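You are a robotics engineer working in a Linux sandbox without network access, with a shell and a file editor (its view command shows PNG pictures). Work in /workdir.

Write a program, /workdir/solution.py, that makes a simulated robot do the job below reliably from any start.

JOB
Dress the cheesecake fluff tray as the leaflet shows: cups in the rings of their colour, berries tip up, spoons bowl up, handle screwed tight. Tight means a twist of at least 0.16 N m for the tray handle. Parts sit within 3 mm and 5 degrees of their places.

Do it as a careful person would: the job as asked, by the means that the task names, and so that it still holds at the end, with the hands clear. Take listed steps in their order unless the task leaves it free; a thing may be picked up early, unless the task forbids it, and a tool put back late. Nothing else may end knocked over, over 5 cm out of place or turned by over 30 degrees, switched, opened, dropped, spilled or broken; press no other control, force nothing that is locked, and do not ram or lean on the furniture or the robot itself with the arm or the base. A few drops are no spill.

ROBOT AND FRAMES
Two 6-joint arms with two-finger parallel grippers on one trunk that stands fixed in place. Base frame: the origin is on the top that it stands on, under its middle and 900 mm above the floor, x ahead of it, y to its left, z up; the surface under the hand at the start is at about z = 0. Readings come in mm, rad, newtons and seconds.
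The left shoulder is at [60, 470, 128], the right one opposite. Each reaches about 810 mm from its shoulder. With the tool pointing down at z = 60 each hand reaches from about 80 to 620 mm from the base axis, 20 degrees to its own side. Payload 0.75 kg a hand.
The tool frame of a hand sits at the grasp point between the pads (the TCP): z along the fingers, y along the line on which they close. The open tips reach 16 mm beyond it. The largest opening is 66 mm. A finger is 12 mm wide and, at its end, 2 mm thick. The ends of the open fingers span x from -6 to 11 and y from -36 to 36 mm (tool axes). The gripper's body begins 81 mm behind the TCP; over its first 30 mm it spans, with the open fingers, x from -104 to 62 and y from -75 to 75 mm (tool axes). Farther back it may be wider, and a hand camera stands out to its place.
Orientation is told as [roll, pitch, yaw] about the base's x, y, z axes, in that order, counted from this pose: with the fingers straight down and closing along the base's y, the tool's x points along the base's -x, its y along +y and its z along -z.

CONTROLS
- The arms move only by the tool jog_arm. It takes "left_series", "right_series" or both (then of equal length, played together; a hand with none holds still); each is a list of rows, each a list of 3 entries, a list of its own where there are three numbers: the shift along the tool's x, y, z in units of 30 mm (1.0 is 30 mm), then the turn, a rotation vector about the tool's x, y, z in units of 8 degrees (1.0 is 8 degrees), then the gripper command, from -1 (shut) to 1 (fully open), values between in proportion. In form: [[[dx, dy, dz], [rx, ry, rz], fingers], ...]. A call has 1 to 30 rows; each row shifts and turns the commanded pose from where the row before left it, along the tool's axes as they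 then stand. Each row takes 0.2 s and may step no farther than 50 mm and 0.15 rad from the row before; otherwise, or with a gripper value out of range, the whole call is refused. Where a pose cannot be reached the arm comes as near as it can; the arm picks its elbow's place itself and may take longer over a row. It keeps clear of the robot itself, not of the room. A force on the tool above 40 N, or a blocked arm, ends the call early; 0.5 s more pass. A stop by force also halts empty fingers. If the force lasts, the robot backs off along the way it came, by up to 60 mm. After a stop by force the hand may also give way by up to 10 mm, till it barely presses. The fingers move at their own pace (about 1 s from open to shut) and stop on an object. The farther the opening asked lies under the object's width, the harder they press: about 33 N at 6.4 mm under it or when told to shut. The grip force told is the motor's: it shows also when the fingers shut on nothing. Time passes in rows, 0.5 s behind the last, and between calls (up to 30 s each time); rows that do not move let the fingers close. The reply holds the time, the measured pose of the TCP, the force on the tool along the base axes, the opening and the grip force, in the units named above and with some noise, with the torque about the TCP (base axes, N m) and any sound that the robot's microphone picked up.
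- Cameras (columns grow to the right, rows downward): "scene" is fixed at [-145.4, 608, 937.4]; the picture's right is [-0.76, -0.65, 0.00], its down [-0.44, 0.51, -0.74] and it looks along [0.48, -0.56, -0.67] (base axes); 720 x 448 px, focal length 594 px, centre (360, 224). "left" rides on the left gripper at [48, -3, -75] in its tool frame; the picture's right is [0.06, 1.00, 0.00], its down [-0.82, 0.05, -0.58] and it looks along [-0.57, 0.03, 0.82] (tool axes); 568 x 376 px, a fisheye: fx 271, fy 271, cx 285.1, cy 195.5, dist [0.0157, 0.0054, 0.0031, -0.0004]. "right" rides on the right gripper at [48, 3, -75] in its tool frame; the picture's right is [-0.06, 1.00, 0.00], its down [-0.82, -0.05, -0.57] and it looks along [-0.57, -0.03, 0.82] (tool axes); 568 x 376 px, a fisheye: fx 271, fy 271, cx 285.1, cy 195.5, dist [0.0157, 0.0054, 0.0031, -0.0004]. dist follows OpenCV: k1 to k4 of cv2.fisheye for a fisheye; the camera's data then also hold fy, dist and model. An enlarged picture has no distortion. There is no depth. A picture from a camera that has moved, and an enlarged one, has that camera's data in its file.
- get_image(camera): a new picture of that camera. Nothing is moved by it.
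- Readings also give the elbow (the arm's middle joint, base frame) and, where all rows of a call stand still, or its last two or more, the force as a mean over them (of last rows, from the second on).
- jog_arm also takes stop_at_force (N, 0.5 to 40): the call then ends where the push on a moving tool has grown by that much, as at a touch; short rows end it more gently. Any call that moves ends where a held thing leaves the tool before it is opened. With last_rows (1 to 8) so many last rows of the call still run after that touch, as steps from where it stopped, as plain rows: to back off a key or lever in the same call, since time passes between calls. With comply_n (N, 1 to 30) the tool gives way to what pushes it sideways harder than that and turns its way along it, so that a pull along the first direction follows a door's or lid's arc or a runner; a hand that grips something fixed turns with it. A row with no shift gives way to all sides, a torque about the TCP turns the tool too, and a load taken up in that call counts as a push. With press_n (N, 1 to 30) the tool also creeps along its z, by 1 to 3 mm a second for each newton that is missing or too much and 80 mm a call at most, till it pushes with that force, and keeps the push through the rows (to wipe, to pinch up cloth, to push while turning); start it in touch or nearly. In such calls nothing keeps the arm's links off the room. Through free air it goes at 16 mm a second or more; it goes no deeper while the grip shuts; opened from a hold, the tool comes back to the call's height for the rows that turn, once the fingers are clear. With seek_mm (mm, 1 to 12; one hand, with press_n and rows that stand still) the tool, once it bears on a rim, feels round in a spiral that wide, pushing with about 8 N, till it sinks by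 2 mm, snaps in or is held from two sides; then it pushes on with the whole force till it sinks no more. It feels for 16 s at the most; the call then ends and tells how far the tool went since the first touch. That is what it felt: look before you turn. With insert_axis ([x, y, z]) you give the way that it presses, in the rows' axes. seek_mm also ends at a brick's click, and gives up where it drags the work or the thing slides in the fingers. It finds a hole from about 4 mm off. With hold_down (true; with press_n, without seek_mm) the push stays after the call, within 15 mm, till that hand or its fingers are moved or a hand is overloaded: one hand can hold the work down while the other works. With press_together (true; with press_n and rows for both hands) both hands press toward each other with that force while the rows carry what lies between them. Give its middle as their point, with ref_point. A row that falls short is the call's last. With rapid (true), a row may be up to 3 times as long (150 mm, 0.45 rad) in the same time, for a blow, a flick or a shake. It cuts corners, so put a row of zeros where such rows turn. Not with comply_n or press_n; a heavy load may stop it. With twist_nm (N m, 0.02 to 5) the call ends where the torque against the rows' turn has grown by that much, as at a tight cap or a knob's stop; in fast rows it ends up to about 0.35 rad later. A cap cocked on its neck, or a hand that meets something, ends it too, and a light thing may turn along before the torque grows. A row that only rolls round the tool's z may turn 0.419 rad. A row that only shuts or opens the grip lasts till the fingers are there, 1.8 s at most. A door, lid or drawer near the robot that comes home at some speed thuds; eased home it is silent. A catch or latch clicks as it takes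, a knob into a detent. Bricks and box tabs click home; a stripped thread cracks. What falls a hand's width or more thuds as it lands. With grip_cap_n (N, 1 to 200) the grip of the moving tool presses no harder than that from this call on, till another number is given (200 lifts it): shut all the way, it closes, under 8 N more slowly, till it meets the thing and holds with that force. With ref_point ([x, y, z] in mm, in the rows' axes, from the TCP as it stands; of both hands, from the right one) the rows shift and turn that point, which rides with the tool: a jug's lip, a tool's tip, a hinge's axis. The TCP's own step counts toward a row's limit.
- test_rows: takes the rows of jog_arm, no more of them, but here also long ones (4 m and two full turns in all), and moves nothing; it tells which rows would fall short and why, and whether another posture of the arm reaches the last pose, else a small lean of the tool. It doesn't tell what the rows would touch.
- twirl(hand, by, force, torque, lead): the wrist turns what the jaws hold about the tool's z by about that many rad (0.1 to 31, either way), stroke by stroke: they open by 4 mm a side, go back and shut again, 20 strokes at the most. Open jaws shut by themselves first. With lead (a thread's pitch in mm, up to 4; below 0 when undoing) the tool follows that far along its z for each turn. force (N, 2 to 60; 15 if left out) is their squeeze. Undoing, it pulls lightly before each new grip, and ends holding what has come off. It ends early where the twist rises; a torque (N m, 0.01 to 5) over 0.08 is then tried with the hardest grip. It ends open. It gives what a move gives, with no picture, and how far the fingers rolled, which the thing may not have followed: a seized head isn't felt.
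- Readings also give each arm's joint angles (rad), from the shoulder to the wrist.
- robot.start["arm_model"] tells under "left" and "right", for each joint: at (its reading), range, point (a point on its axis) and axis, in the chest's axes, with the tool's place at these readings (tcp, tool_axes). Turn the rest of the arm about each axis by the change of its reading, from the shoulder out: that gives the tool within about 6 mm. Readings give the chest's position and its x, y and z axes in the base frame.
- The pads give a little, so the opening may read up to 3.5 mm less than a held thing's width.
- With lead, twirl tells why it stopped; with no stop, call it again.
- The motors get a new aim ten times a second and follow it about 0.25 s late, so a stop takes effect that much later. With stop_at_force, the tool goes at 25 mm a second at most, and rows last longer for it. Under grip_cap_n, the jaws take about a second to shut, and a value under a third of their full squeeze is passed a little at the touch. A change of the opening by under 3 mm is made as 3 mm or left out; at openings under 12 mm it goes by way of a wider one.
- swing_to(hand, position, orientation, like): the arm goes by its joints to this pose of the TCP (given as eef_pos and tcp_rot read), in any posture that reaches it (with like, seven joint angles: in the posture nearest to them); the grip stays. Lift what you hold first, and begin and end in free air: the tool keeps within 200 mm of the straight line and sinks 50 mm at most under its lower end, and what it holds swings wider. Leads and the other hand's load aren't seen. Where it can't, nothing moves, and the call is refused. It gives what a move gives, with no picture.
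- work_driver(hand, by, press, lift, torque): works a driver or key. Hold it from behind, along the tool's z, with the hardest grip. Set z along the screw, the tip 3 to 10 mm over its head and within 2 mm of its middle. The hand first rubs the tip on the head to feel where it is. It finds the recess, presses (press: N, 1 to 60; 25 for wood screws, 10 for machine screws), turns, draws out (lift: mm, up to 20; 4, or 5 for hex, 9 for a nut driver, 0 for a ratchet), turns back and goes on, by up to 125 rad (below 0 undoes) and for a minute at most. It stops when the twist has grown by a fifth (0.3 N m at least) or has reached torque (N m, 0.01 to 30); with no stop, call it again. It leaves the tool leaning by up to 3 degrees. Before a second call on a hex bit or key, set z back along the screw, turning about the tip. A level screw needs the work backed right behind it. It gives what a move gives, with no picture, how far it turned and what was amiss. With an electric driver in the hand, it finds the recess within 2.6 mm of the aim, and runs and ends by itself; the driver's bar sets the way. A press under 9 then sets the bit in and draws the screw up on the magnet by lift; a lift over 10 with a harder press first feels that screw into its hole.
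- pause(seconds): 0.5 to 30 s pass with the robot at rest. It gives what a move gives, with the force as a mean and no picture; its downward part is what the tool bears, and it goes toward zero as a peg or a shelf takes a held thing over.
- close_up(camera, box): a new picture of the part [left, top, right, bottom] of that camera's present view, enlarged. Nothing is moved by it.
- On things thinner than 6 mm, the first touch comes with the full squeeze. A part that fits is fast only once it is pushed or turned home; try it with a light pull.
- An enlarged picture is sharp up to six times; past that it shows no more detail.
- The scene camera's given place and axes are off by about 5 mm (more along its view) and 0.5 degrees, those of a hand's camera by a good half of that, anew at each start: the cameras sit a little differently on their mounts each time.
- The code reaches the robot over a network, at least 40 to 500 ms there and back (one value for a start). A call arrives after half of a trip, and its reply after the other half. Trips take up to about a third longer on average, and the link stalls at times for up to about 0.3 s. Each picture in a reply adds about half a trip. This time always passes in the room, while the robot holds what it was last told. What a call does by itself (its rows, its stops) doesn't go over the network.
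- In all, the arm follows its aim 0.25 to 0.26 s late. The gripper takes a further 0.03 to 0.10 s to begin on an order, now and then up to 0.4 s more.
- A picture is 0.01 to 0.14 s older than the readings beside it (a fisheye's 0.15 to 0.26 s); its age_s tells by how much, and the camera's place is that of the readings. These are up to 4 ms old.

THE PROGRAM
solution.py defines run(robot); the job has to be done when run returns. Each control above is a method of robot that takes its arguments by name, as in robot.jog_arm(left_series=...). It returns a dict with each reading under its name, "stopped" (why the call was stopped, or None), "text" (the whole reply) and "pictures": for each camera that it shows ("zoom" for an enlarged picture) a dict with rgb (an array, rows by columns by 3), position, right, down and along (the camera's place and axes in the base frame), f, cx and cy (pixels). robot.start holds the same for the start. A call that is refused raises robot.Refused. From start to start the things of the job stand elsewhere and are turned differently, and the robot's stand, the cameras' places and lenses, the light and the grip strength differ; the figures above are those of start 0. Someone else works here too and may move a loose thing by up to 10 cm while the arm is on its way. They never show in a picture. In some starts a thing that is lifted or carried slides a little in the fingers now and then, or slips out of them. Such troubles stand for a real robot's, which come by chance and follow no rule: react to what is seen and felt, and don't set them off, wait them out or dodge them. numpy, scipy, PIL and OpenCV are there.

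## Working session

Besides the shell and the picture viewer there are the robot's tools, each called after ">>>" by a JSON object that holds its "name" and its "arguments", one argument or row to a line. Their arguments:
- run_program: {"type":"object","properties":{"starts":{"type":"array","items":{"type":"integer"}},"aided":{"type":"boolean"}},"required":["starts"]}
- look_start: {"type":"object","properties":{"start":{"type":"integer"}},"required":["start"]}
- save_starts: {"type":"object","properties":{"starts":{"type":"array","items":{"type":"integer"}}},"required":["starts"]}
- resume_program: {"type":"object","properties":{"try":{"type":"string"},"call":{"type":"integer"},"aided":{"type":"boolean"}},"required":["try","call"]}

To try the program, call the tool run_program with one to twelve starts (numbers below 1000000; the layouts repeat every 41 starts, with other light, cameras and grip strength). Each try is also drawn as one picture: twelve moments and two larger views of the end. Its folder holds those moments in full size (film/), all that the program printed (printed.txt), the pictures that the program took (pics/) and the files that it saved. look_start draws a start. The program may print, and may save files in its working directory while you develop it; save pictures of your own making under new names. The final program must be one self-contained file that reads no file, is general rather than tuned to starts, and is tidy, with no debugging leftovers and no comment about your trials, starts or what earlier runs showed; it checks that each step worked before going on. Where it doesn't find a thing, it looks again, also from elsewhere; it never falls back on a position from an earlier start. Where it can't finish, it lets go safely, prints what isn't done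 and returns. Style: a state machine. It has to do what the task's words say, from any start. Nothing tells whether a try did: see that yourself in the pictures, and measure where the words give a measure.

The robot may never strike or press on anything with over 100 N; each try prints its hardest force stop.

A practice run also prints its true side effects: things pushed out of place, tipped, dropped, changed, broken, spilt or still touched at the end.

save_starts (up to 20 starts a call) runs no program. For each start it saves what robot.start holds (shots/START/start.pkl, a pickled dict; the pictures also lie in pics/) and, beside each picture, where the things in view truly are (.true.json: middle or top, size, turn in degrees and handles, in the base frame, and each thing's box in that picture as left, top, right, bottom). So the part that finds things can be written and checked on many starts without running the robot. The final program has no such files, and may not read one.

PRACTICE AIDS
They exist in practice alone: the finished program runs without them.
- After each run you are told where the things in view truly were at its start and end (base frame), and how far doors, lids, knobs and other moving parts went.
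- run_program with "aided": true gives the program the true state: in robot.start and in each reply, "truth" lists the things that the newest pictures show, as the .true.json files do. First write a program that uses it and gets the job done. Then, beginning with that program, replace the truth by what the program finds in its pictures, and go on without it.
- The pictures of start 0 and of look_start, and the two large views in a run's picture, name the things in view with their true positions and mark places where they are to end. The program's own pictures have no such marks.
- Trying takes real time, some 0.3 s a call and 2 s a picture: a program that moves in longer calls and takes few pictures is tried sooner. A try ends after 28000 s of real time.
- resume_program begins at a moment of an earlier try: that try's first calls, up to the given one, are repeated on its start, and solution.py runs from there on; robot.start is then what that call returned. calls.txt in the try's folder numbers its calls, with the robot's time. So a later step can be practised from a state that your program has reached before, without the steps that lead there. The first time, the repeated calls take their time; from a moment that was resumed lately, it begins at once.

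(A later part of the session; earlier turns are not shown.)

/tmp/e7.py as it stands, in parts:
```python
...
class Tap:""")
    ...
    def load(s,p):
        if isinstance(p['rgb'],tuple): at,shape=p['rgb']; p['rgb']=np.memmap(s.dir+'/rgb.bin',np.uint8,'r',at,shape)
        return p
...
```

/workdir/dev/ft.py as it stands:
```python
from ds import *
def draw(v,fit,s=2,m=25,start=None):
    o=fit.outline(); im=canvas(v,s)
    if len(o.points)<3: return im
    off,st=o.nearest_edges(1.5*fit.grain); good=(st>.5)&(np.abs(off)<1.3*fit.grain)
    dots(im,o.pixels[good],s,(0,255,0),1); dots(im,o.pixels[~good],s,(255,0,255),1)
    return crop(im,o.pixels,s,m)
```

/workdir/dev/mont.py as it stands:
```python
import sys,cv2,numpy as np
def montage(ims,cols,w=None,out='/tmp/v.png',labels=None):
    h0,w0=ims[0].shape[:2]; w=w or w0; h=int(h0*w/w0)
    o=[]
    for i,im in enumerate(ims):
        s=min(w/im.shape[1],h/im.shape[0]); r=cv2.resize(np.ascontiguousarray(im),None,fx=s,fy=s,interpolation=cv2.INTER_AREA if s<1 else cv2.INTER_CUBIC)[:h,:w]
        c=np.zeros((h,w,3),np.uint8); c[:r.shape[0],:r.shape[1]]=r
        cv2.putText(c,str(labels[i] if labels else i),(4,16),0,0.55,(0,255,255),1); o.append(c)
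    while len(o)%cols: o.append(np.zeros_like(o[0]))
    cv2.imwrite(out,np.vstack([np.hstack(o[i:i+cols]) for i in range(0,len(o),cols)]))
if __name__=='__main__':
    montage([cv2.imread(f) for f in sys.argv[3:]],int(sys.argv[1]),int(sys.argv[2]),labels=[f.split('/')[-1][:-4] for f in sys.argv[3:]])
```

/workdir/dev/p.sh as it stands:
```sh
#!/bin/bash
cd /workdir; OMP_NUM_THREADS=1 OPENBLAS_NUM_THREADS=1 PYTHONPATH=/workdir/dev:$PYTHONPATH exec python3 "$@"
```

```bash
cd /workdir; sed -n 1,30p runs/031_start130/notes.txt | cut -c1-260; cat src/60_parts.py
```

```text
0 survey   
74    cpu 59.68
74    tray [331.4  44.8  82. ] ['cocoa', 'vanilla', 'strawberry', 'cocoa', 'vanilla', 'strawberry'] cuC(242,364) cuS(338,365) cuC(434,259) cuV(434,365) cuS(339,260) cuV(244,260) be(353,-279) be(290,-156) be(290,-217) be(290,-279) be(352,-155) be(352,-217) ha(2
74 glance   
77    roll 0.62/1.0 0.62/1.0 0.58/1.0 0.57/0.8 0.46/1.0
77 approach cup [338.5 365.   63.7] @408
79    fit 1 0.59/1.00 [ 1.7 -0.7 -0.3  0.2  0.1  0. ]
79    roll 0.50/0.7 0.57/0.8 0.52/0.7
79    believed [340.2 364.4  96.6] true ([335.0, 360.0, 98.0], -90.0, 0)
79 grip   
83    width 55.0 27.9 tilt 32.64
83 carry   
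85    fit 1 0.59/0.99 [ 0.2 -0.3  0.5  0.6  0.1 -0. ]
85    fit 7 0.75/0.26 [ 0.  -0.3  0.7  0.  -0.   0.1]
88    fit 1 0.63/0.99 [ 0.1 -0.   0.  -0.  -0.2  0. ]
88    fit 7 0.76/0.30 [ 0.2 -0.5  0.9  0.   0.2  0. ]
88 lower   
90 touch_down   
94    miss [-0.3  0.3  0.1  0.6 -0.1  0.1] [0.0, -0.6, 7.2]
94 release   
96 check   
97    fit 7 0.78/0.31 [ 0.1 -0.1  0.5 -0.   0.1  0.1]
97    fit 1 0.64/0.90 [ 1.2 -1.2 -0.3 -0.  -0.5 -0. ]
97    judge cu [401.   5.] 0.64 [ 0.9 -1.2 -0.2] 0.5 true (394.0, 0.0, 107.0, 0)
97    believed [401.    5.2 106.3] true ([394.0, 0.0, 107.0], -120.0, 0)
97 glance   
99    roll 0.60/0.6 0.65/0.9 0.55/1.0
99 approach cup [244.2 260.2  63.8] @450
101    fit 1 0.65/1.00 [ 1.4 -0.9 -1.  -0.7 -0.6  0. ]
101    roll 0.54/0.9 0.55/0.7
# ---------------------------------------------------------------- the parts and their places

FLAVOURS = {"vanilla": (0.04, 0.14), "strawberry": (0.38, -0.04), "cocoa": (0.36, 0.28)}   # log R/G, log G/B
FLUFF = np.vstack([radius * around(16) for radius in (8, 14, 20)]) + UP * 62               # points of a cup's top


def tint(views, points):
    """The middling hue that pictures show at these points, as log R/G and log G/B."""
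    colours = [np.full((1, 3), 255.0)]
    for view in views:
        pixels, shown = in_sight(view, points)
        colours.append(view.colours(pixels)[shown])
    colours = np.vstack(colours)
    peak = colours.max(1)
    colours = colours[np.argsort(peak)[:max(8, np.sum(peak < 250))]] + 8
    return np.median(np.log(colours[:, :2] / colours[:, 1:]), 0)


def flavours(tints):
    """The flavour of each of up to six tints, two of each at the most."""
    names = [name for name in FLAVOURS for _ in range(2)]
    cost = [[np.sum((hue - FLAVOURS[name]) ** 2) for name in names] for hue in tints]
    return [names[column] for column in linear_sum_assignment(np.reshape(cost, (-1, 6)))[1]]


class Part:
    """A loose thing of the job: where it is believed to be, and how its kind is handled.

    Lengths are in mm. pinch is the height over its foot at which the fingertips take it, waist
    the same when it has fallen over, and tilts are the hand's leans in degrees, the best first.
    openings are those of the fingers on their way in and out, the second for tight places. hover
    is how far back and up from the part the hand waits and looks. The part is aimed from the
    heights over and low above its seat, lowered through those of descent and let go at depth. sure
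    is the score of a fit that counts.
    """

    stand = None        # the shape that it comes standing in
    stands_alone = True
    azimuths = np.radians(np.arange(0, 360, 10))
    rises, fallen_rises = (0,), (0, 3, 6)       # how much higher it may be taken for want of room
    fallen_slides = (0,)                        # and how far from its waist
    skews = (0, 180)    # the hand's azimuths from the axis of a fallen one, in degrees
    standing_tilts = (-80, 80)  # the hand's leans at which it can stand a fallen one up
    force = 200
    lag = 3.5           # how far it may trail on its way down before it counts as blocked
    probe = 1.5         # how far to one side it is then tried
    slide = (1.0, 0.6, 4.0), (0.008, 0.025, 0.0)    # how far it may sit off in the fingers: along, across, up
    play = (2.0, 2.0, 0.5), (0.015, 0.015, 0.0)     # and in its seat

    def __init__(self, arm, pose):
        self.arm, self.pose, self.opening = arm, pose, self.openings[0]
        self.flavour = self.seat = None
        self.lost, self.searches, self.attempts = False, 0, 0

    @property
    def middle(self):
        return apply(self.pose, UP * self.shape.height / 2)

    @property
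    def tipped(self):
        return lean(self.pose) > np.radians(25)

    def spheres(self):
        """Spheres that cover the part and what it may slide by, in its own frame."""
        levels = zip(self.shape.radii[::2], self.shape.heights[::2])
        return np.array([[*(radius * spoke + height * UP), 2.0] for radius, height in [(8, -3), *levels]
                         for spoke in around(4 if radius < 8 else 10)])

    def grasps(self):
        """(penalty, tool pose) for the ways in which the hand can take the part."""
        if not self.tipped:
            return [(2.0 * rank + rise, self.pose @ hand_at(UP * (self.pinch + rise), azimuth, np.radians(tilt)))
                    for rank, tilt in enumerate(self.tilts) for azimuth in self.azimuths for rise in self.rises]
        axis = bearing(self.pose[:3, 2])
        skews = [skew for skew in np.radians(self.skews)
                 if np.ptp(self.shape.corners(self.pose) @ heading(axis + skew + np.pi / 2)) < self.opening - 5]
        return [(0.03 * abs(tilt) + 0.8 * rise + 5 * abs(np.sin(skew)) + 0.25 * abs(slide),
                 hand_at(apply(self.pose, UP * (self.waist + slide)) + UP * rise, axis + skew, np.radians(tilt)))
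                for slide in self.fallen_slides for skew in skews for rise in self.fallen_rises
                for tilt in (-42, -36, -28, -14, 0, 14, 28, 40, 48, 54, 60)]

    def can_be_stood(self, tool):
        """Whether a hand that takes the part like this could hold it about upright."""
        grasp = invert(self.pose) @ tool
        tilt = np.degrees(np.arctan2(-grasp[2, 0], -grasp[2, 2]))
        return not self.tipped or abs(grasp[2, 1]) < 0.15 and self.standing_tilts[0] < tilt < self.standing_tilts[1]

    def regrasps(self):
        """Tool poses on the fallen part, in its frame, with which it is easily stood up."""
        waist, axis = apply(self.pose, UP * self.waist) + UP * self.fallen_rises[-1], bearing(self.pose[:3, 2])
        tools = [hand_at(waist, axis + skew, tilt) for skew, tilt in np.radians([(180, 48), (180, 60), (0, -36)])]
        return [invert(self.pose) @ tool for tool in tools if self.can_be_stood(tool)]

    def way_in(self, tool):
        """The poses by which the open hand comes down to a pose round the part."""
        back, up = (0, 55) if self.tipped else self.hover
        return [shifted(tool, UP * up - back * facing(tool)), shifted(tool, UP * 0.7 * up), tool]

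    def rests(self, place):
        """The poses in which the part may come to rest in its seat."""
        return [place]

    def offset(self, pose, place):
        """How far, in plan, the part's middle at a pose is from where it should be."""
        return (apply(pose, UP * self.shape.height / 2) - place[:3, 3]) * [1, 1, 0]


class Cup(Part):
    name, count, shape, sure = "cup", 6, CUP, 0.43
    pinch, waist, tilts = 47.0, 42.0, (33, 38, 28, 43, 22, 12, 0, -12)
    openings, widths = (FULL_OPENING, 62.0), (50, 60)
    hover, lift, over, low, descent, depth = (20, 53), 20, 42, 14, [3.5], -1.5
    tolerance = 3.2


class Spoon(Part):
    name, count, shape, sure = "spoon", 6, SPOON, 0.34
    pinch, waist, tilts = 63.0, 63.0, (48, 53, 43, 57, 37, 31)
    openings, widths = (30.0, 25.5), (0.3, 9)
    hover, lift, over, low, descent, depth = (35, 20), 42, 46, 33, [22, 17, 11, 5], -3.0
    stand, stands_alone, azimuths, rises = TUBE, False, np.radians([90, 270]), (0, 7)
    fallen_rises, standing_tilts, lag, probe, tolerance = (5, 6.5, 8), (-66, 0), 5.5, 2.0, 2.0
    play = 0.4, (0.012, 0.012, 0.0)

    @property
    def slide(self):
        """One that is taken standing is seen edge on, which shows only how it sits across the fingers."""
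        return ((0.5, 0.6, 4.0), (0.008, 0.008, 0.0)) if self.tipped else ((0.1, 0.6, 0.3), (0.008, 0.001, 0.0))

    def offset(self, pose, place):
        """The sleeve leaves a spoon room to be off only across its blade."""
        return place[:3, 0] * (super().offset(pose, place) @ place[:3, 0])

    def rests(self, place):
        pivot = upright(place) @ frame(UP * 13)
        return [pivot @ frame([0, 0, 0], rot(np.radians([along, across, 0]))) @ frame(-UP * 13)
                for along in (-2.3, 0, 2.3) for across in range(-8, 9, 2)]


class Berry(Part):
    name, count, shape, sure = "berry", 6, BERRY, 0.5
    pinch, waist, tilts = 14.0, BERRY_WAIST, (24, 31, 38, 17, 44, 50, 8, 0, -10)
    openings, widths = (40.0, 34.0), (20, 35)
    hover, lift, over, low, descent, depth = (4, 48), 20, 26, 10, [3], 0.0
    skews, force, probe, tolerance, close_tolerance = range(0, 360, 20), 6.3, 0.0, 4.5, 1.4
    slide = (0.5, 0.6, 4.0), (0.005, 0.005, 0.0)


class Handle(Part):
    name, count, shape, sure = "handle", 1, HANDLE, 0.45
    pinch, knob, waist, tilts = 124.0, 122.0, 98.0, (26, 30, 22, 34, 40)
    openings, widths = (44.0, 38.0), (7, 33)
    hover, lift, over, low, descent, depth = (15, 50), 30, 24, 13, [3], -1.0
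    stands_alone, standing_tilts, fallen_slides, tolerance = False, (-66, 0), (0, 27, -30, -60), 4.0
    slide = (1.0, 0.6, 4.0), (0.008, 0.012, 0.0)
    play = (0.5, 0.5, 4.0), (0.03, 0.03, 0.0)


class Seat:
    """A place on the tray for one part, as the point where its foot goes in the tray's frame."""

    def __init__(self, kind, place, flavour=None, rests_on=None):
        self.kind, self.place, self.flavour, self.rests_on = kind, place, flavour, rests_on
        self.part, self.done = None, False
        self.blocked = 0            # how often the part would not go in
        self.bias = np.zeros(3)     # how far to aim off, going by how its part came to rest before
        self.offset = None          # how far off its part stands, if a slight shift will put that right
        self.examined = False       # whether its part was seen from close by to stand
        self.put = None             # where the arm took the part to be as it let go, tray frame, and its grasp

    def __str__(self):
        return " ".join(filter(None, [self.flavour, self.kind.name]))

    def take(self, part):
        self.part, part.seat = part, self

    def mark(self, offset, tolerance, exact=True):
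        """Notes how far off its part stands; exact tells that shifting it back by that much would put it right."""
        self.done = np.linalg.norm(offset) < tolerance
        self.offset = offset if exact and self.put and self.part.stands_alone and not self.done else None
        if not self.done:
            print("The %s sits %.1f mm off." % (self, np.linalg.norm(offset)))

    def vacate(self):
        self.part.seat = None
        self.part = self.offset = self.put = None
        self.done = self.examined = False


def posts(shape, pose):
    """Upright posts (x, y, radius, top) that hold a shape, each for one length of it."""
    points = shape.corners(pose)
    pieces = 4 if shape is BERRY else 1 + int(shape.height * np.sin(lean(pose)) / max(12, shape.radius))
    found = []
    for piece in np.array_split(points[np.argsort(points @ pose[:3, 2])], pieces):
        centre = (piece.min(0) + piece.max(0))[:2] / 2
        found.append([*centre, np.linalg.norm(piece[:, :2] - centre, axis=1).max(), piece[:, 2].max()])
    return found


def distinct(found, kind):
    """Of entries (score, pose, ...) for a kind of part, the best at each place, the best first."""
    best = []
    for entry in sorted(found, key=lambda entry: -entry[0]):
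        if all(span(entry[1][:3, 3], other[1][:3, 3]) > 1.7 * kind.shape.radius for other in best):
            best.append(entry)
    return best


class Table:
    """What is known of the board, the tray, its seats, the parts and the stands they came in."""

    WELL = 9.0          # depth of a ring's well
    THREAD = 9.0        # height over the deck at which the handle rests before it is screwed down
    BOSS = 3.0          # and after
    LEAN = 0.04         # a spoon stands firmest with an edge against its sleeve

    def __init__(self, tray, views):
        self.tray, self.parts, self.stands = tray, [], []
        self.board, self.board_size = find_board(views, tray)
        rings = flavours([tint(views, apply(tray, well + 26 * around(24))) for well in WELLS])
        cups = [Seat(Cup, well - UP * self.WELL, flavour) for well, flavour in zip(WELLS, rings)]
        self.seats = (cups + [Seat(Spoon, sleeve + UP * 0.5) for sleeve in SLEEVES]
                      + [Seat(Berry, cup.place + UP * DISH, rests_on=cup) for cup in cups]
                      + [Seat(Handle, UP * self.THREAD)])

    def spot(self, seat):
        """Where a seat's part is to stand; a berry goes between the middles of its ring and of its cup."""
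        spot, under = apply(self.tray, seat.place), seat.rests_on
        return spot + (under.part.pose[:3, 3] - spot) * [0.3, 0.3, 0] if under and under.done else spot

    def on_tray(self, point):
        return span(point, self.tray[:3, 3]) < TRAY_RADIUS

    def on_board(self, point, margin):
        return np.all(np.abs(apply(invert(self.board), point)[..., :2]) < self.board_size - margin, -1)

    def ground(self, point):
        """The height of the deck, the board or the counter under a point; the lower one near the board's edge."""
        return DECK if self.on_tray(point) else BOARD if self.on_board(point, 30) else 0.0

    def seated(self, seat, like):
        """The due pose in a seat that is most like another; a spoon's blade lies along the vanilla rings' line."""
        pose = upright(frame(self.spot(seat), like[:3, :3]))
        if seat.kind is not Spoon:
            return pose
        vanilla = next(ring for ring in self.seats if ring.flavour == "vanilla")
        line = unit(self.tray[:3, :3] @ vanilla.place * [1, 1, 0])
        pose = spun(pose, wrap(2 * (bearing(line) - bearing(pose[:3, 1]))) / 2)
        return nudge(pose, np.r_[0, 0, 0, self.LEAN * np.cross(UP, line)])

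    def screwed_down(self):
        seat = self.seats[-1]
        return seat.done and seat.part.pose[2, 3] < DECK + (self.THREAD + self.BOSS) / 2

    def move_tray(self, tray):
        for part in self.parts:
            if part.seat:
                part.pose = tray @ invert(self.tray) @ part.pose
        self.tray = tray

    def fittings(self):
        """The tray's own shapes."""
        return ([(PLATE, self.tray), (STUD, self.tray)] + [(RING, self.tray @ frame(well)) for well in WELLS]
                + [(SLEEVE, self.tray @ frame(sleeve)) for sleeve in SLEEVES])

    def things(self, *without):
        """The shapes of the stands and the parts, but for these."""
        return self.stands + [(part.shape, part.pose) for part in self.parts if part not in without and not part.lost]

    def solids(self, *without):
        return self.fittings() + self.things(*without)

    def posts(self, *without):
        return np.vstack([posts(*solid) for solid in self.solids(*without)])

    def room(self, *without, spheres=()):
        """What the arms have to keep clear of, but for these parts. They go below the board only for a part there."""
        if all(part.lost or part.middle[2] > BOARD - 10 for part in self.parts):
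            return Room(BOARD, self.posts(*without), spheres)
        return Room(0.0, self.posts(*without), spheres, (self.board, self.board_size))

    def sight_tray(self, view, spot, *without, held=(), cups=True):
        """How the tray lies round a spot as one picture shows it: the move from where it is believed, or None."""
        filled = [seat.part for seat in self.seats[:6] if cups and seat.done and seat.part not in without]
        near, far = [], self.things(*without, *filled) + list(held)
        for shape, pose in self.fittings() + [(CUP, cup.pose) for cup in filled]:
            (near if shape is PLATE or span(pose[:3, 3], spot) < 115 else far).append((shape, pose))
        for spread in (2.0, 7.0):
            fit = Fit(view, near, frame(spot), covariance([spread, spread, 1.5], 0.0025 * spread), far)
            if fit.score > 0.38:
                return fit.pose @ frame(-spot)
        return None

    def is_free(self, pose, shape):
        """Whether a shape at this pose can be there, for all that is known."""
        core = apply(pose, (shape.mesh * [0.6, 0.6, 0.8] + UP * 0.1 * shape.height)[::2].reshape(-1, 3))
        sunken = core[:, 2].min() < self.ground(core.mean(0)) - self.WELL - 2
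        return not sunken and not any(other.holds(apply(invert(place), core + UP * (CUP.height - DISH))).any()
                                      for other, place in self.things() if shape is not SPOON or other is not TUBE)

    def at_rest(self, shape, pose):
        """A pose that was seen, trued up if the shape stands or lies on something level."""
        levels, middle = np.array([0.0, BOARD, DECK, DECK - self.WELL + DISH]), apply(pose, UP * shape.height / 2)
        if lean(pose) < np.radians(30 if shape is BERRY else 4):
            pose = upright(pose)
        elif shape.flat and np.abs(middle[2] - levels).min() < 5:
            pose = shape.resting(on_side(bearing(pose[:3, 2])), middle)
        gaps = levels - shape.corners(pose)[:, 2].min()
        gap = gaps[np.abs(gaps).argmin()]
        return shifted(pose, UP * gap * (-(5 if shape.flat else 3.5) < gap < 7))

    def is_open(self, seat, part):
        """Whether a seat waits for this part, with nothing else lying in it."""
        strays = [other for other in self.parts if other is not part and not (other.seat or other.lost)]
        return (not seat.done and seat.kind is type(part) and seat.flavour == part.flavour
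                and (seat.part is part or not (seat.part or part.seat))
                and (seat.rests_on is None or seat.rests_on.done)
                and all(span(other.middle, self.spot(seat)) > part.shape.radius + 8 for other in strays))

    def free_places(self, part, *arms):
        """A few places on the board with room round them, handy to these arms."""
        places = apply(self.board, lattice([0, 0], self.board_size, 25.0, [0.0]).reshape(-1, 3))
        others = self.posts(part)
        room = (cdist(places[:, :2], others[:, :2]) - others[:, 2]).min(1)
        reach = cdist(places[:, :2], [arm.chain.shoulder[:2] for arm in arms]).max(1)
        rating = np.minimum(room, 75) - 0.2 * np.abs(reach - 350) - 2 * np.maximum(reach - 630, 0)
        usable = self.on_board(places, 55) & (room > part.shape.radius + 22)
        best = []
        for place in places[usable][np.argsort(-rating[usable])]:
            if all(span(place, other) > 45 for other in best):
                best.append(place)
        return best[:7]

    def rate(self, kind, views, poses, tipped=False, stand=False):
        """(score, pose) for those of these rough poses that suit the pictures and are free, the best first."""
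        shapes, others, found = [kind.shape] + [kind.stand] * stand, self.solids(), []
        doubt = covariance(2.5, 0.12) if tipped else covariance([3, 3, 0.5], [0.005, 0.005, 0.25 * kind.shape.flat])
        for pose in poses:
            if self.is_free(pose, kind.shape):
                middle = frame(apply(pose, UP * kind.shape.height / 2 * tipped))
                seen, score, _ = observe(views, [(shape, pose) for shape in shapes], middle, doubt, others)
                pose = seen @ invert(middle) @ pose
                found.append((score, pose if tipped else upright(pose)))
        return distinct(found, kind)

    def leaning(self, part, views):
        """The pose of a flat part that stands in a stand, with the lean along its blade that the pictures show."""
        doubt = covariance(0.3, [0.03, 0.005, 0.0], part.pose[:3, :3])
        seen = observe(views, [(part.shape, part.pose)], part.pose, doubt, self.solids(part), (1.3, 0.003))[0]
        angle = np.clip(rotvec(part.pose[:3, :3].T @ seen[:3, :3])[0], -self.LEAN, self.LEAN)
        return part.pose @ frame(UP * 13, rot([angle, 0.0, 0.0])) @ frame(-UP * 13)

    def find_standing(self, kind, views, centre, reach):
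        """(score, pose) of what the pictures show of this kind standing at the height of centre, the best first."""
        poses = scan_standing(views, [kind.stand or kind.shape], frame(centre), reach, self.solids(), 40)
        poses = [pose for pose in poses if self.on_board(pose[:3, 3], 16)
                 and span(pose[:3, 3], self.tray[:3, 3]) > TRAY_RADIUS + 0.6 * kind.shape.radius
                 and self.is_free(pose, kind.shape)][:12]
        poses = [spun(pose, yaw) for pose in poses for yaw in np.radians([0, 60, 120] if kind.shape.flat else [0])]
        if kind is Cup:
            poses = [pose for pose in poses
                     if cdist([tint(views, apply(pose, FLUFF))], list(FLAVOURS.values())).min() < 0.3]
        return self.rate(kind, views, poses, stand=kind.stand is not None)

    def find_anywhere(self, part, views, centre, reach):
        """(score, pose) of what may be a lost part round a centre, standing or not, the best first."""
        kind = type(part)
        if kind is Berry:
            known = [other.middle for other in self.parts if isinstance(other, Berry) and not other.lost]
            poses = [lie_of_berry(views, point, self.solids()) for point in scan_red(views, centre, reach, known)]
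            return self.rate(kind, views, poses, tipped=True)
        found = self.find_standing(kind, views, np.r_[centre[:2], BOARD], reach)
        poses = [self.seated(seat, np.eye(4)) for seat in self.seats if seat.kind is kind and not seat.part]
        for level in (0.0, BOARD, DECK, DECK + CUP.height - self.WELL):
            for pose in scan_lying(views, kind.shape, np.r_[centre[:2], level], reach):
                middle = apply(pose, UP * kind.shape.height / 2)
                if (self.on_board(middle, 0) == (level > 0) and self.on_tray(middle) == (level > BOARD)
                        and middle[0] < BACK_WALL - 30):
                    poses.append(pose)
        if kind is Cup:
            poses += scan_standing(views, [CUP], frame(self.tray[:3, 3]), TRAY_RADIUS, self.solids(), 4)
        return sorted(found + self.rate(kind, views, poses + [part.pose], tipped=True), key=lambda entry: -entry[0])
```

```bash
cd /workdir; cat dev/snap.py dev/pics.py; cat dev/trace.py | head -120; ls runs/031_start130 | head -20; cat runs/031_start130/calls.txt | sed -n 1,100p | cut -c1-60 | grep -n -E "get_image|close_up" | tail -24
```

```text
import sys,pickle,io,os,time,numpy as np,cv2
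sys.path.insert(0,'/workdir/dev'); import sol; from sol import *
from mont import montage
from ds import canvas,dots,crop
from ft import draw
np.set_printoptions(precision=1,suppress=True,linewidth=200)
class Run:
    def __init__(s,name):
        import glob; d=sorted(glob.glob('/workdir/runs/'+name+'*'))[0]; f=d+'/log2.pkl' if os.path.exists(d+'/log2.pkl') else d+'/log.pkl'
        s.log,s.fits,s.snaps=pickle.load(open(f,'rb')); s.name=name; s.dir=d
        for p in s.log[0]['reply']['pictures'].values(): s.load(p)
    def load(s,p):
        if isinstance(p['rgb'],tuple): at,shape=p['rgb']; p['rgb']=np.memmap(s.dir+'/rgb.bin',np.uint8,'r',at,shape)
        return p
    def view(s,n):
        e=s.log[n]; pic=s.load(list(e['reply']['pictures'].values())[0]); v=View(pic,e['view']['pose']); v.__dict__.update(e['view']); v.n=n; v.truth=e['reply'].get('truth'); v.label='%s %d'%(s.name,n); return v
    def job(s,n,state=None,k=-1):
        n,name,data=[x for x in s.snaps if x[0]==n and state in (None,x[1])][k]
        class Rb:
            class Refused(Exception): pass
            start=s.log[0]['reply']; i=n
            def __getattr__(r,name):
                def call(**k):
                    Rb.i+=1
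                    while name in('get_image','close_up') and s.log[Rb.i]['name'] not in ('get_image','close_up'): Rb.i+=1
                    if name not in('get_image','close_up') and s.log[Rb.i]['name'] in ('get_image','close_up'):
                        Rb.i-=1
                    for p in s.log[Rb.i]['reply']['pictures'].values(): s.load(p)
                    return s.log[Rb.i]['reply']
                return call
        rb=Rb()
        class U(pickle.Unpickler):
            def persistent_load(u,p):
                if p[0]=='robot': return rb
                if p[0]=='view': return s.view(p[1]) if p[1] is not None else View(s.log[0]['reply']['pictures']['left'],np.eye(4))
                if p[0]=='global': return getattr(sol,p[1])
                return p[1]
        return U(io.BytesIO(data)).load()
    def states(s,name): return [n for n,x,_ in s.snaps if x==name]
    def shown(s,n,scale=1.5,cropit=True):
        v=s.view(n); im=canvas(v,scale); P=[]
        for f,c in zip([f for f in s.fits if f['n']==n],[(0,255,0),(255,0,255),(255,255,0),(0,128,255)]*9): dots(im,f['pixels'],scale,c,.8); P.append(f['pixels'])
        cv2.putText(im,str(n),(5,15),0,.5,(0,255,255)); return im
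import sys; from snap import *
# pics.py RUN n n n : raw pictures
r=Run(sys.argv[1]); ims=[];L=[]
for n in [int(x) for x in sys.argv[2:]]:
    while r.log[n]['name'] not in('get_image','close_up'): n+=1
    ims.append(r.shown(n,1.0)); L.append(str(n))
montage(ims,4,w=360,labels=['']*len(ims))


# ---- development only: tracing
import pickle as _pickle, traceback as _tb, time as _time, io as _io
np.set_printoptions(precision=1, suppress=True, linewidth=220)
LOG = []; NOTES = []; SNAPS = []; T0 = _time.time()
def _store(rgb):
    rgb = np.ascontiguousarray(rgb, np.uint8)
    with open('rgb.bin', 'ab') as f: at = f.tell(); f.write(rgb.tobytes())
    return at, rgb.shape
class Tap:
    def __init__(s, robot): s.robot = robot; s.Refused = robot.Refused; s.start = s.strip('start', {}, robot.start, _time.time())
    def strip(s, name, k, r, t):
        r = dict(r)
        if name not in ('get_image', 'close_up', 'start'): r['pictures'] = {}
        slim = dict(r, pictures={c: dict(p, rgb=_store(p['rgb'])) for c, p in r['pictures'].items()})
        LOG.append(dict(name=name, args=k, reply=slim, t0=t - T0, t1=_time.time() - T0, cpu=_time.process_time())); r = dict(r); r.pop('truth', None); return r
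    def __getattr__(s, name):
        def call(**k): t = _time.time(); return s.strip(name, k, getattr(s.robot, name)(**k), t)
        return call
def note(*a):
    NOTES.append((len(LOG) - 1, ' '.join(str(np.round(x, 2)) if isinstance(x, (float, np.floating)) else str(x) for x in a)))
    with open('notes.txt', 'a') as f: f.write('%d %s\n' % NOTES[-1])
_print = print
def print(*a): note('>>', *a); _print('[%d]' % (len(LOG) - 1), *a)
def truth_near(name, p):
    for e in reversed(LOG):
        if e['name'] in ('get_image', 'close_up'):
            T = [t for t in e['reply'].get('truth') or [] if t['name'].endswith(name)]
            t = min(T, key=lambda t: np.linalg.norm(t['centre'] - p)) if T else None
            return t if t and np.linalg.norm(t['centre'] - p) < 25 else None
FITS = []; _init = Fit.__init__
def _fit(s, view, parts, pose, doubt, others=()):
    _init(s, view, parts, pose, doubt, others)
    if STATE[0] not in ('survey', 'search'):
        o = s.outline(); FITS.append(dict(n=view.n, state=STATE[0], pixels=o.pixels, score=s.score))
        if STATE[0] != 'roll': note('   fit', len(parts), '%.2f/%.2f' % (s.score, s.shown), difference(s.pose, pose) * [1, 1, 1, 57, 57, 57])
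Fit.__init__ = _fit; STATE = ['']
_view = Arm._view
def _v(s, picture):
    v = _view(s, picture); v.n = len(LOG) - 1
    p = list(LOG[-1]['reply']['pictures'].values())[0]; at, shape = p['rgb']
    with open('rgb.bin', 'r+b') as f: f.seek(at); f.write(np.clip(v.rgb + .5, 0, 255).astype(np.uint8).tobytes())
    LOG[-1]['view'] = dict(pose=v.pose, hand=v.hand, opening=v.opening, state=STATE[0], side=s.side, angles=v.angles); return v
Arm._view = _v
class _Snap(_pickle.Pickler):
    def persistent_id(s, o):
        if isinstance(o, Tap): return ('robot',)
        if isinstance(o, View): return ('view', getattr(o, 'n', None))
        if isinstance(o, (Shape, type)):
            for k, v in globals().items():
                if v is o and not k.startswith('_'): return ('global', k)
        if isinstance(o, dict) and 'pictures' in o: return ('reply', {k: v for k, v in o.items() if k != 'pictures'})
    def reducer_override(s, o):
        if type(o).__module__ == __name__ and not isinstance(o, type): return object.__new__, (type(o),), o.__dict__
        return NotImplemented
def _snap(job, name):
    f = _io.BytesIO(); _Snap(f).dump(job); SNAPS.append((len(LOG) - 1, name, f.getvalue()))
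def _wrap(name):
    f = getattr(Job, name)
    def g(job):
        STATE[0] = name; p = job.part; _snap(job, name); t = _time.process_time()
        note(name, p.name if p and name == 'approach' else '', p.pose[:3, 3] if p and name in ('approach', 'search') else '', '@%d' % (_time.time() - T0) if name in ('approach', 'finish', 'screw') else '')
        r = f(job); p = job.part; dt = _time.process_time() - t
        if dt > 4: note('   cpu', dt)
        if name == 'survey': note('   tray', job.table.tray[:3, 3], [s.flavour for s in job.table.seats[:6]], ' '.join('%s%s(%d,%d%s)' % (q.name[:2], (q.flavour or '')[:1].upper(), *q.pose[:2, 3], ',%d/%.1f' % (np.degrees(bearing(q.pose[:3, 0])), np.degrees(q.pose[1, 2])) if q.stand else '') for q in job.table.parts))
        if name in ('grip',): note('   width', p.arm.opening, p.arm.reply[p.arm.side + '_grip_force'], 'tilt', np.degrees(np.arccos(-p.arm.pose[2, 2])))
        if name == 'touch_down' and job.held is not None: d = difference(p.arm.pose @ job.held, job.goal); note('   miss', d * [1, 1, 1, 57, 57, 57], p.arm.reply[p.arm.side + '_contact_force'])
        if name == 'swing_back': note('   ends', job.cone.ends[0], job.cone.ends[1] - job.cone.ends[0], p.arm.side, 'miss', p.arm.miss(job.cone(0)[0]))
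        if name == 'stroke': note('   stroke', job.strokes, job.tight, 'miss', p.arm.miss(job.cone(1)[0]), TW); TW.clear()
        if name == 'make_room': note('   errands', [(e.name, e.middle.round()) for e in job.errands])
        if name == 'approach' and r.__name__ == 'grip' and (p.tipped or not job.seat): t = p.pose @ job.grasp; g = job.goal @ job.grasp; note('   plan', p.arm.side, 'tilt %d az %d -> tilt %d az %d' % tuple(np.degrees(x) for q in (t, g) for x in (np.arctan2(q[:3, 2] @ facing(q), -q[2, 2]), bearing(facing(q)))), job.goal[:3, 3], 'lean %d' % np.degrees(lean(job.goal)), job.seat)
        if name in ('check', 'search', 'approach'):
            t = truth_near(p.name, p.middle); note('   believed', p.middle, 'true', t and (t['centre'], t['yaw'], t['tilt']))
        return r
    g.__name__ = name; setattr(Job, name, g)
for _n in 'survey glance approach grip carry lower touch_down release check screw search recover finish inspect set_aside let_go locate_tray make_room swing_back stroke view_berries'.split():
    if hasattr(Job, _n): _wrap(_n)
_judge = Job.judge
def _j(job, seat, views, closely):
    p = seat.part; st = STATE[0]; STATE[0] = 'search' if st == 'inspect' else st; _observe = observe; got = []
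    def ob(*a, **k): got.append(_observe(*a, **k)); return got[-1]
    globals()['observe'] = ob
    try: r = _judge(job, seat, views, closely)
    finally: globals()['observe'] = _observe; STATE[0] = st
    pose, score, _ = got[0]; t = truth_near(p.name, p.middle); m = UP * p.shape.height / 2
    note('   judge', p.name[:2], job.table.spot(seat)[:2].round(), '%.2f' % score, apply(pose, m) - job.table.spot(seat) - m, '%.1f' % np.degrees(lean(pose)), 'true', t and (*t['centre'], t['tilt']))
    return r
Job.judge = _j
_roll = Job.roll_call
def _r(job, views, *a):
    st = STATE[0]; STATE[0] = 'roll'; _observe = observe; got = []
    def ob(*a, **k): got.append((a[1][0][1][:3, 3], _observe(*a, **k))); return got[-1][1]
    globals()['observe'] = ob
    try: r = _roll(job, views, *a)
    finally: globals()['observe'] = _observe; STATE[0] = st
    note('   roll', ' '.join('%.2f/%.1f' % g[1:] for p, g in got if g[2] > 0.5)); return r
Job.roll_call = _r
_examine = Job.examine
def _e(job, pose):
    r = _examine(job, pose); m = UP * job.part.shape.height / 2
    note('   examine', apply(pose, m), '%.0f' % np.degrees(lean(pose)), '->', r and (job.part.lost, job.part.middle, round(np.degrees(lean(job.part.pose))), round(np.degrees(bearing(job.part.pose[:3, 2]))))); return r
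Job.examine = _e
_any = Table.find_anywhere
def _a(table, *a):
    r = _any(table, *a); note('   candidates', ' '.join('%.2f(%d,%d,%d|%d)' % (s, *p[:3, 3], np.degrees(lean(p))) for s, p in r[:4])); return r
Table.find_anywhere = _a
_lie = lie_of_berry
def lie_of_berry(views, point, others):
    r = _lie(views, point, others); note('   lie', apply(r, UP * 13), '%d@%d' % (np.degrees(lean(r)), np.degrees(bearing(r[:3, 2])))); return r
_om = off_middle
def off_middle(view, berry, cup, others):
    r = _om(view, berry, cup, others); b, c = truth_near('berry', apply(berry, UP * 16)), truth_near('cup', apply(cup, UP * 33))
    note('   off', cup[:2, 3].round(), r[0] if r[0] is None else r[0][:2], r[1], 'true', b and c and (np.subtract(b['centre'], c['centre'])[:2], b['tilt'])); return r
_sd = seed_density
def seed_density(view, point):
    r = _sd(view, point); note('   seeds', r, 'slant %d' % np.degrees(np.arccos(unit(view.eye - point)[2])), 'scale %.1f' % view.scale(point)); return r
_twist = Arm.twist
def _tw(arm): r = _twist(arm); TW.append(round(r, 2)); return r
Arm.twist = _tw; TW = []
calls.txt
film
film.png
log.pkl
notes.txt
pics
printed.txt
rgb.bin
solution.py
41:41 72.7 s get_image
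43:43 76.6 s get_image
45:45 80.4 s get_image
47:47 82.9 s get_image
49:49 85.0 s get_image
50:50 85.2 s get_image
52:52 88.0 s get_image
54:54 90.2 s get_image
55:55 90.5 s get_image
57:57 92.5 s get_image
58:58 92.7 s get_image
61:61 127.2 s close_up
63:63 129.9 s close_up
65:65 135.8 s close_up
67:67 138.5 s close_up
70:70 157.8 s close_up
72:72 160.6 s close_up
74:74 168.8 s close_up
77:77 176.0 s get_image
79:79 179.9 s get_image
85:85 192.8 s get_image
88:88 195.9 s get_image
97:97 207.2 s get_image
99:99 211.5 s get_image
```

```bash
cd /workdir; sed -n 3p runs/031_start130/notes.txt | cut -c200-600; bash dev/p.sh dev/pics.py 031_start130 55 58 61 63 65 67 70 72 74 334 52 57
```

```text
156) be(290,-217) be(290,-279) be(352,-155) be(352,-217) ha(228,-301) sp(444,-276,-5/0.9) sp(443,-207,-9/0.9) sp(443,-139,0/1.5) sp(443,-241,-2/1.5) sp(442,-173,9/2.3) sp(463,363,58/0.5)Traceback (most recent call last):
  File "/workdir/dev/pics.py", line 6, in <module>
    ims.append(r.shown(n,1.0)); L.append(str(n))
               ~~~~~~~^^^^^^^
  File "/workdir/dev/snap.py", line 41, in shown
    v=s.view(n); im=canvas(v,scale); P=[]
  File "/workdir/dev/snap.py", line 16, in view
    e=s.log[n]; pic=s.load(list(e['reply']['pictures'].values())[0]); v=View(pic,e['view']['pose']); v.__dict__.update(e['view']); v.n=n; v.truth=e['reply'].get('truth'); v.label='%s %d'%(s.name,n); return v
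                                                                                 ~^^^^^^^^
KeyError: 'view'
```

View /tmp/v.png

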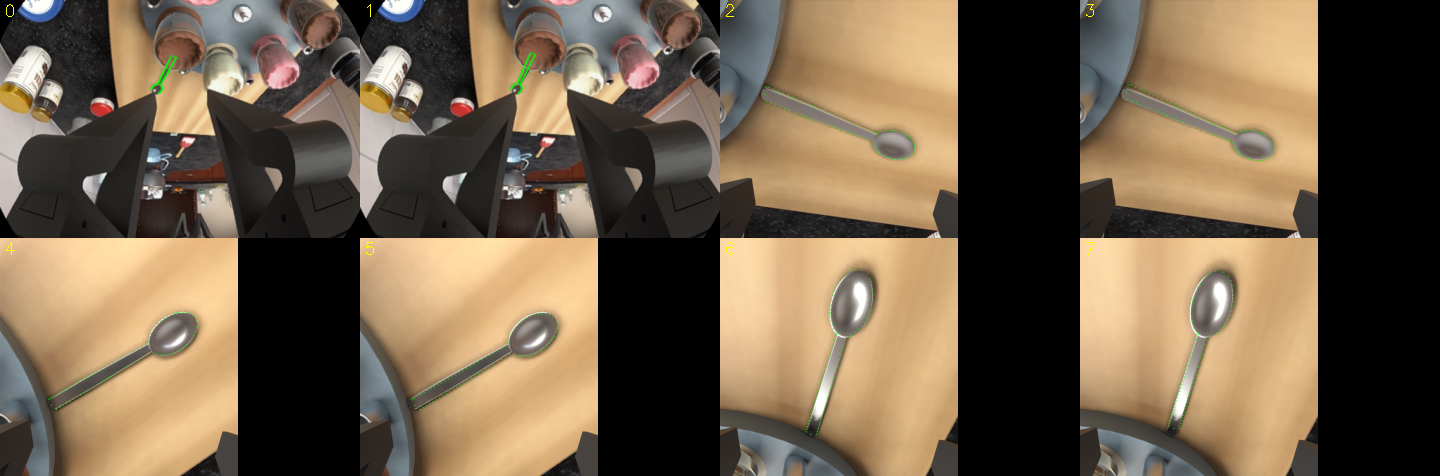

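```bash
cd /workdir; cat > dev/raw.py <<'E'
import sys; from snap import *
r=Run(sys.argv[1]); ims=[]
for n in [int(x) for x in sys.argv[2:]]:
    p=r.load(list(r.log[n]['reply']['pictures'].values())[0]); im=np.ascontiguousarray(p['rgb'][...,::-1]); cv2.putText(im,str(n),(5,35),0,1,(0,255,255),2); ims.append(im)
montage(ims,4,w=360,labels=['']*len(ims))
E
bash dev/p.sh dev/raw.py 031_start130 54 57 61 63 65 67 70 72 74 334 49 52
```

```text
(no output)
```

View /tmp/v.png

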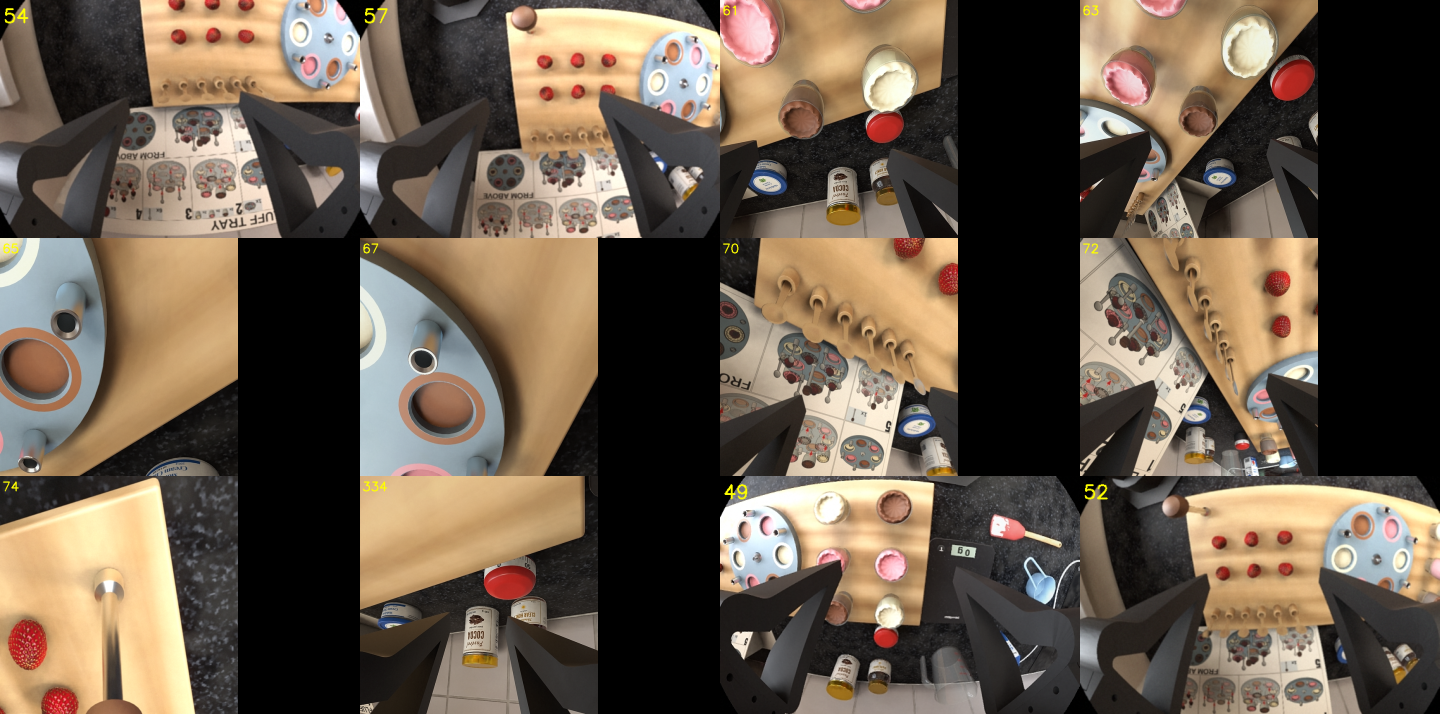

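```bash
cd /workdir; cat src/47_scan.py | sed -n 1,110p; ls dev
```

```text
# ---------------------------------------------------------------- looking for things

def lattice(centre, reach, step, heights):
    """Points up to reach (in x, in y) from a centre, indexed by x, y and height."""
    xs, ys = (centre[axis] + np.arange(-far, far, step) for axis, far in enumerate(np.broadcast_to(reach, 2)))
    return np.stack(np.meshgrid(xs, ys, heights, indexing="ij"), -1)


def peaks(merit, width, count):
    """The indices of the highest summits of an array."""
    summits = np.argwhere((merit == maximum_filter(merit, width)) & (merit > 0))
    return sorted(map(tuple, summits), key=lambda index: -merit[index])[:count]


def on_side(azimuth, angle=np.pi / 2):
    """The rotation that tips a standing thing toward an azimuth."""
    return rot(UP * azimuth) @ rot([0.0, angle, 0.0])


def scan_standing(views, shapes, pose, reach, others, count=12):
    """Slides shapes level, up to reach each way from pose. Gives the poses at which they suit the pictures best."""
    step, tile = 2.5, 12
    cells = lattice([0, 0], reach, step, [0.0])[:, :, 0]
    merit = np.zeros(cells.shape[:2])
    for i, j in product(*(range(0, size, tile) for size in merit.shape)):
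        block = np.s_[i:i + tile, j:j + tile]
        middle = cells[block].mean((0, 1))
        place, shown = shifted(pose, middle), 0.3
        for view in views:
            if not view.contains(view.project(apply(place, UP * shapes[0].height / 2)), -15):
                continue
            outline = Outline(view, [(shape, place) for shape in shapes], place[:3, 3], others)
            if outline.shown > 0.25:
                moved = outline.pixels + np.einsum("nkj,abj->abnk", outline.motion[..., :3], cells[block] - middle)
                merit[block] += outline.shown * outline.merit(moved, step / 2.5)
                shown += outline.shown
        merit[block] /= shown
    return [shifted(pose, cells[index]) for index in peaks(merit, 7, count)]


def scan_lying(views, shape, centre, reach, count=6):
    """The poses at which a shape that lies at the height of centre suits plan views of the pictures best."""
    step, azimuths = 1.25, np.radians(np.arange(0, 360, 5))
    height = apply(shape.resting(on_side(0.0), centre), UP * shape.height / 2)[2]
    cells = lattice(centre, reach + shape.height / 2, step, [height])[:, :, 0]
    field, seen = 0.0, 0.5
    for view in views:
        pixels, shown = in_sight(view, cells)
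        shown = cv2.erode(shown.astype(np.uint8), np.ones((5, 5)))[..., None]
        field, seen = field + line_field(view.colours(pixels)) * shown, seen + shown
    field = cv2.GaussianBlur((field / seen).astype(np.float32), (0, 0), 1.0)
    half, merits = int(shape.height / step), []
    for azimuth in azimuths:
        pose = frame(-heading(azimuth) * shape.height / 2, on_side(azimuth))
        eye = apply(invert(pose), 2000 * UP)
        points, spans, _ = shape.edges(eye)
        shown = shape.flat | ~shape.hides(eye, points, -0.6)
        points, (x, y, _) = apply(pose, points[shown]), pose[:3, :3] @ spans[shown].T
        lengths, kernel = np.hypot(x, y) + 1e-9, np.zeros((2 * half + 1, 2 * half + 1, 2), np.float32)
        np.add.at(kernel, tuple(np.rint(points[:, :2] / step).astype(int).T + half),
                  np.c_[x ** 2 - y ** 2, -2 * x * y] / (lengths * lengths.sum())[:, None])
        merits.append(sum(cv2.filter2D(field[..., k], -1, kernel[..., k], borderType=cv2.BORDER_CONSTANT)
                          for k in range(2)))
    return [shape.resting(on_side(azimuths[k]), np.r_[cells[i, j, :2], centre[2]])
            for k, i, j in peaks(np.array(merits), (9, 13, 13), count)]


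def true_spoon(view, pose, pinch, tilt):
    """The pose of a held spoon that puts its lower end where an enlarged picture shows that.

    The picture does not tell sliding from tilting about the pinch. tilt is how far that may have moved the end, in mm.
    """
    eye = apply(invert(pose), view.eye)
    axis = np.abs(eye[:2]).argmax()
    corners = apply(pose, SPOON.mesh[0][SPOON.mesh[0, :, axis] * eye[axis] > 0])
    (ends, shown), end = in_sight(view, corners), corners.mean(0)
    along, scale = unit(view.project(end + 20 * pose[:3, 2]) - ends.mean(0)), view.scale(end)
    shifts = lattice([0, 0], [2.0, 7.0], 0.1, [0.0]).reshape(-1, 3)[:, :2]
    moves, steps = scale * shifts @ [along[::-1] * [1, -1], along], np.linspace(-3, 3, 24)

    def crosswise(pixels):
        field = view.colours(pixels + moves[:, None], edge_field(view, False, 1))
        return np.clip(field @ [along[0] ** 2 - along[1] ** 2, 2 * along[0] * along[1]], -1, 1)

    sides = [np.minimum(crosswise(corner + scale * steps[:, None] * along), 0) @ -np.sign(steps) for corner in ends]
    merit = (np.min(sides, 0) / 12 + 0.6 * crosswise(np.linspace(*ends, 12)[2:-2]).mean(1)
             - 0.01 * np.sum((shifts / [0.8, 2.0]) ** 2, 1))
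    if merit.max() < 0.7 or not shown.all():
        return pose
    off, ahead = view.hit(ends.mean(0) + moves[merit.argmax()], end[2]) - end, unit((end - view.eye) * [1, 1, 0])
    slant, slide = (end - view.eye) @ ahead / (view.eye - end)[2], 1.5
    share = off @ ahead / (tilt ** 2 + (slant * slide) ** 2)
    turn = rot(np.cross(ahead, UP) * share * tilt ** 2 / (pinch - end)[2])
    return frame(pinch + off - off @ ahead * ahead + UP * share * slant * slide ** 2, turn) @ frame(-pinch) @ pose


def scan_red(views, centre, reach, known, count=5):
    """Points at any height that the pictures agree lie in the thick of a berry other than the known ones."""
    radius = 12.0
    cells = lattice(centre, reach, 4.0, np.arange(radius, DECK + 95, 4.0))
    merit, seen = 0.0, 1.0
    for view in views:
        red, covered = (red_mask(view) > 0.5).astype(np.uint8), np.zeros(view.rgb.shape[:2], np.uint8)
        for point in known:
            cv2.circle(covered, np.rint(view.project(point)).astype(int).tolist(), int(15 * view.scale(point)), 1, -1)
        pixels, shown = in_sight(view, cells)
        shown &= view.colours(pixels, covered) == 0
        depth = view.colours(pixels, cv2.distanceTransform(red * (1 - covered), cv2.DIST_L2, 3))
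        depth = depth * np.linalg.norm(cells - view.eye, axis=-1) / view.focal
        merit, seen = merit + shown * np.sqrt(np.clip(1 - np.abs(depth / radius - 1), 0, 1)), seen + shown
a1.py
a2.py
a3.py
a4.py
a5.py
a6.py
a7.py
a8.py
a9.py
base.py
bcup.py
bcup2.py
bcup3.py
bcup4.py
bcup_ds.py
bds.py
berr.py
berr2.py
bori.py
bori2.py
bori3.py
bori4.py
bori5.py
bplace.py
brel.py
brel2.py
bseq.py
bseq2.py
bshape.py
bshape2.py
bshape3.py
build.sh
bview.py
cal.py
cam.py
cast.py
cast2.py
drop_a.py
drop_b.py
drops.py
dry.py
ds.py
e1.py
e2.py
e3.py
ed.py
endstat.py
f1.py
f2.py
fs.py
fs2.py
fs3.py
ft.py
grain.py
j5.py
kin.py
kv.py
lf.py
lint.py
lv.py
mc.py
mc2.sh
mc3.py
mk.sh
mkds.py
mont.py
moved.py
nt.sh
o1.py
o2.py
oldmask.py
p.sh
pics.py
pnp.py
pnp_006_start0.pkl
pnp_006_start2.pkl
pnp_008_start0.pkl
py.sh
r4.py
r5.py
raw.py
reach_key.py
replay0.py
rz.py
s009.py
scores.py
scr.py
seeds.py
seeds2.py
seq.py
show.py
sl.py
snap.py
sol.py
sp.py
spgrip.py
sppitch.py
spscan.py
spseq.py
spstat.py
t1.py
t2.py
tap.py
tip.py
tip2.py
tip3.py
tip4.py
tip5.py
tip6.py
tip7.py
tipds.py
tipfn.py
tl.py
tr.py
trace.py
tw.py
tw2.py
x1.py
x2.py
x3.py
x3b.py
x4.py
x5.py
x6.py
x7.py
x8.py
y1.py
y2.py
y3.py
y4.py
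y5.py
y6.py
y7.py
yaw.py
z8.pkl
```

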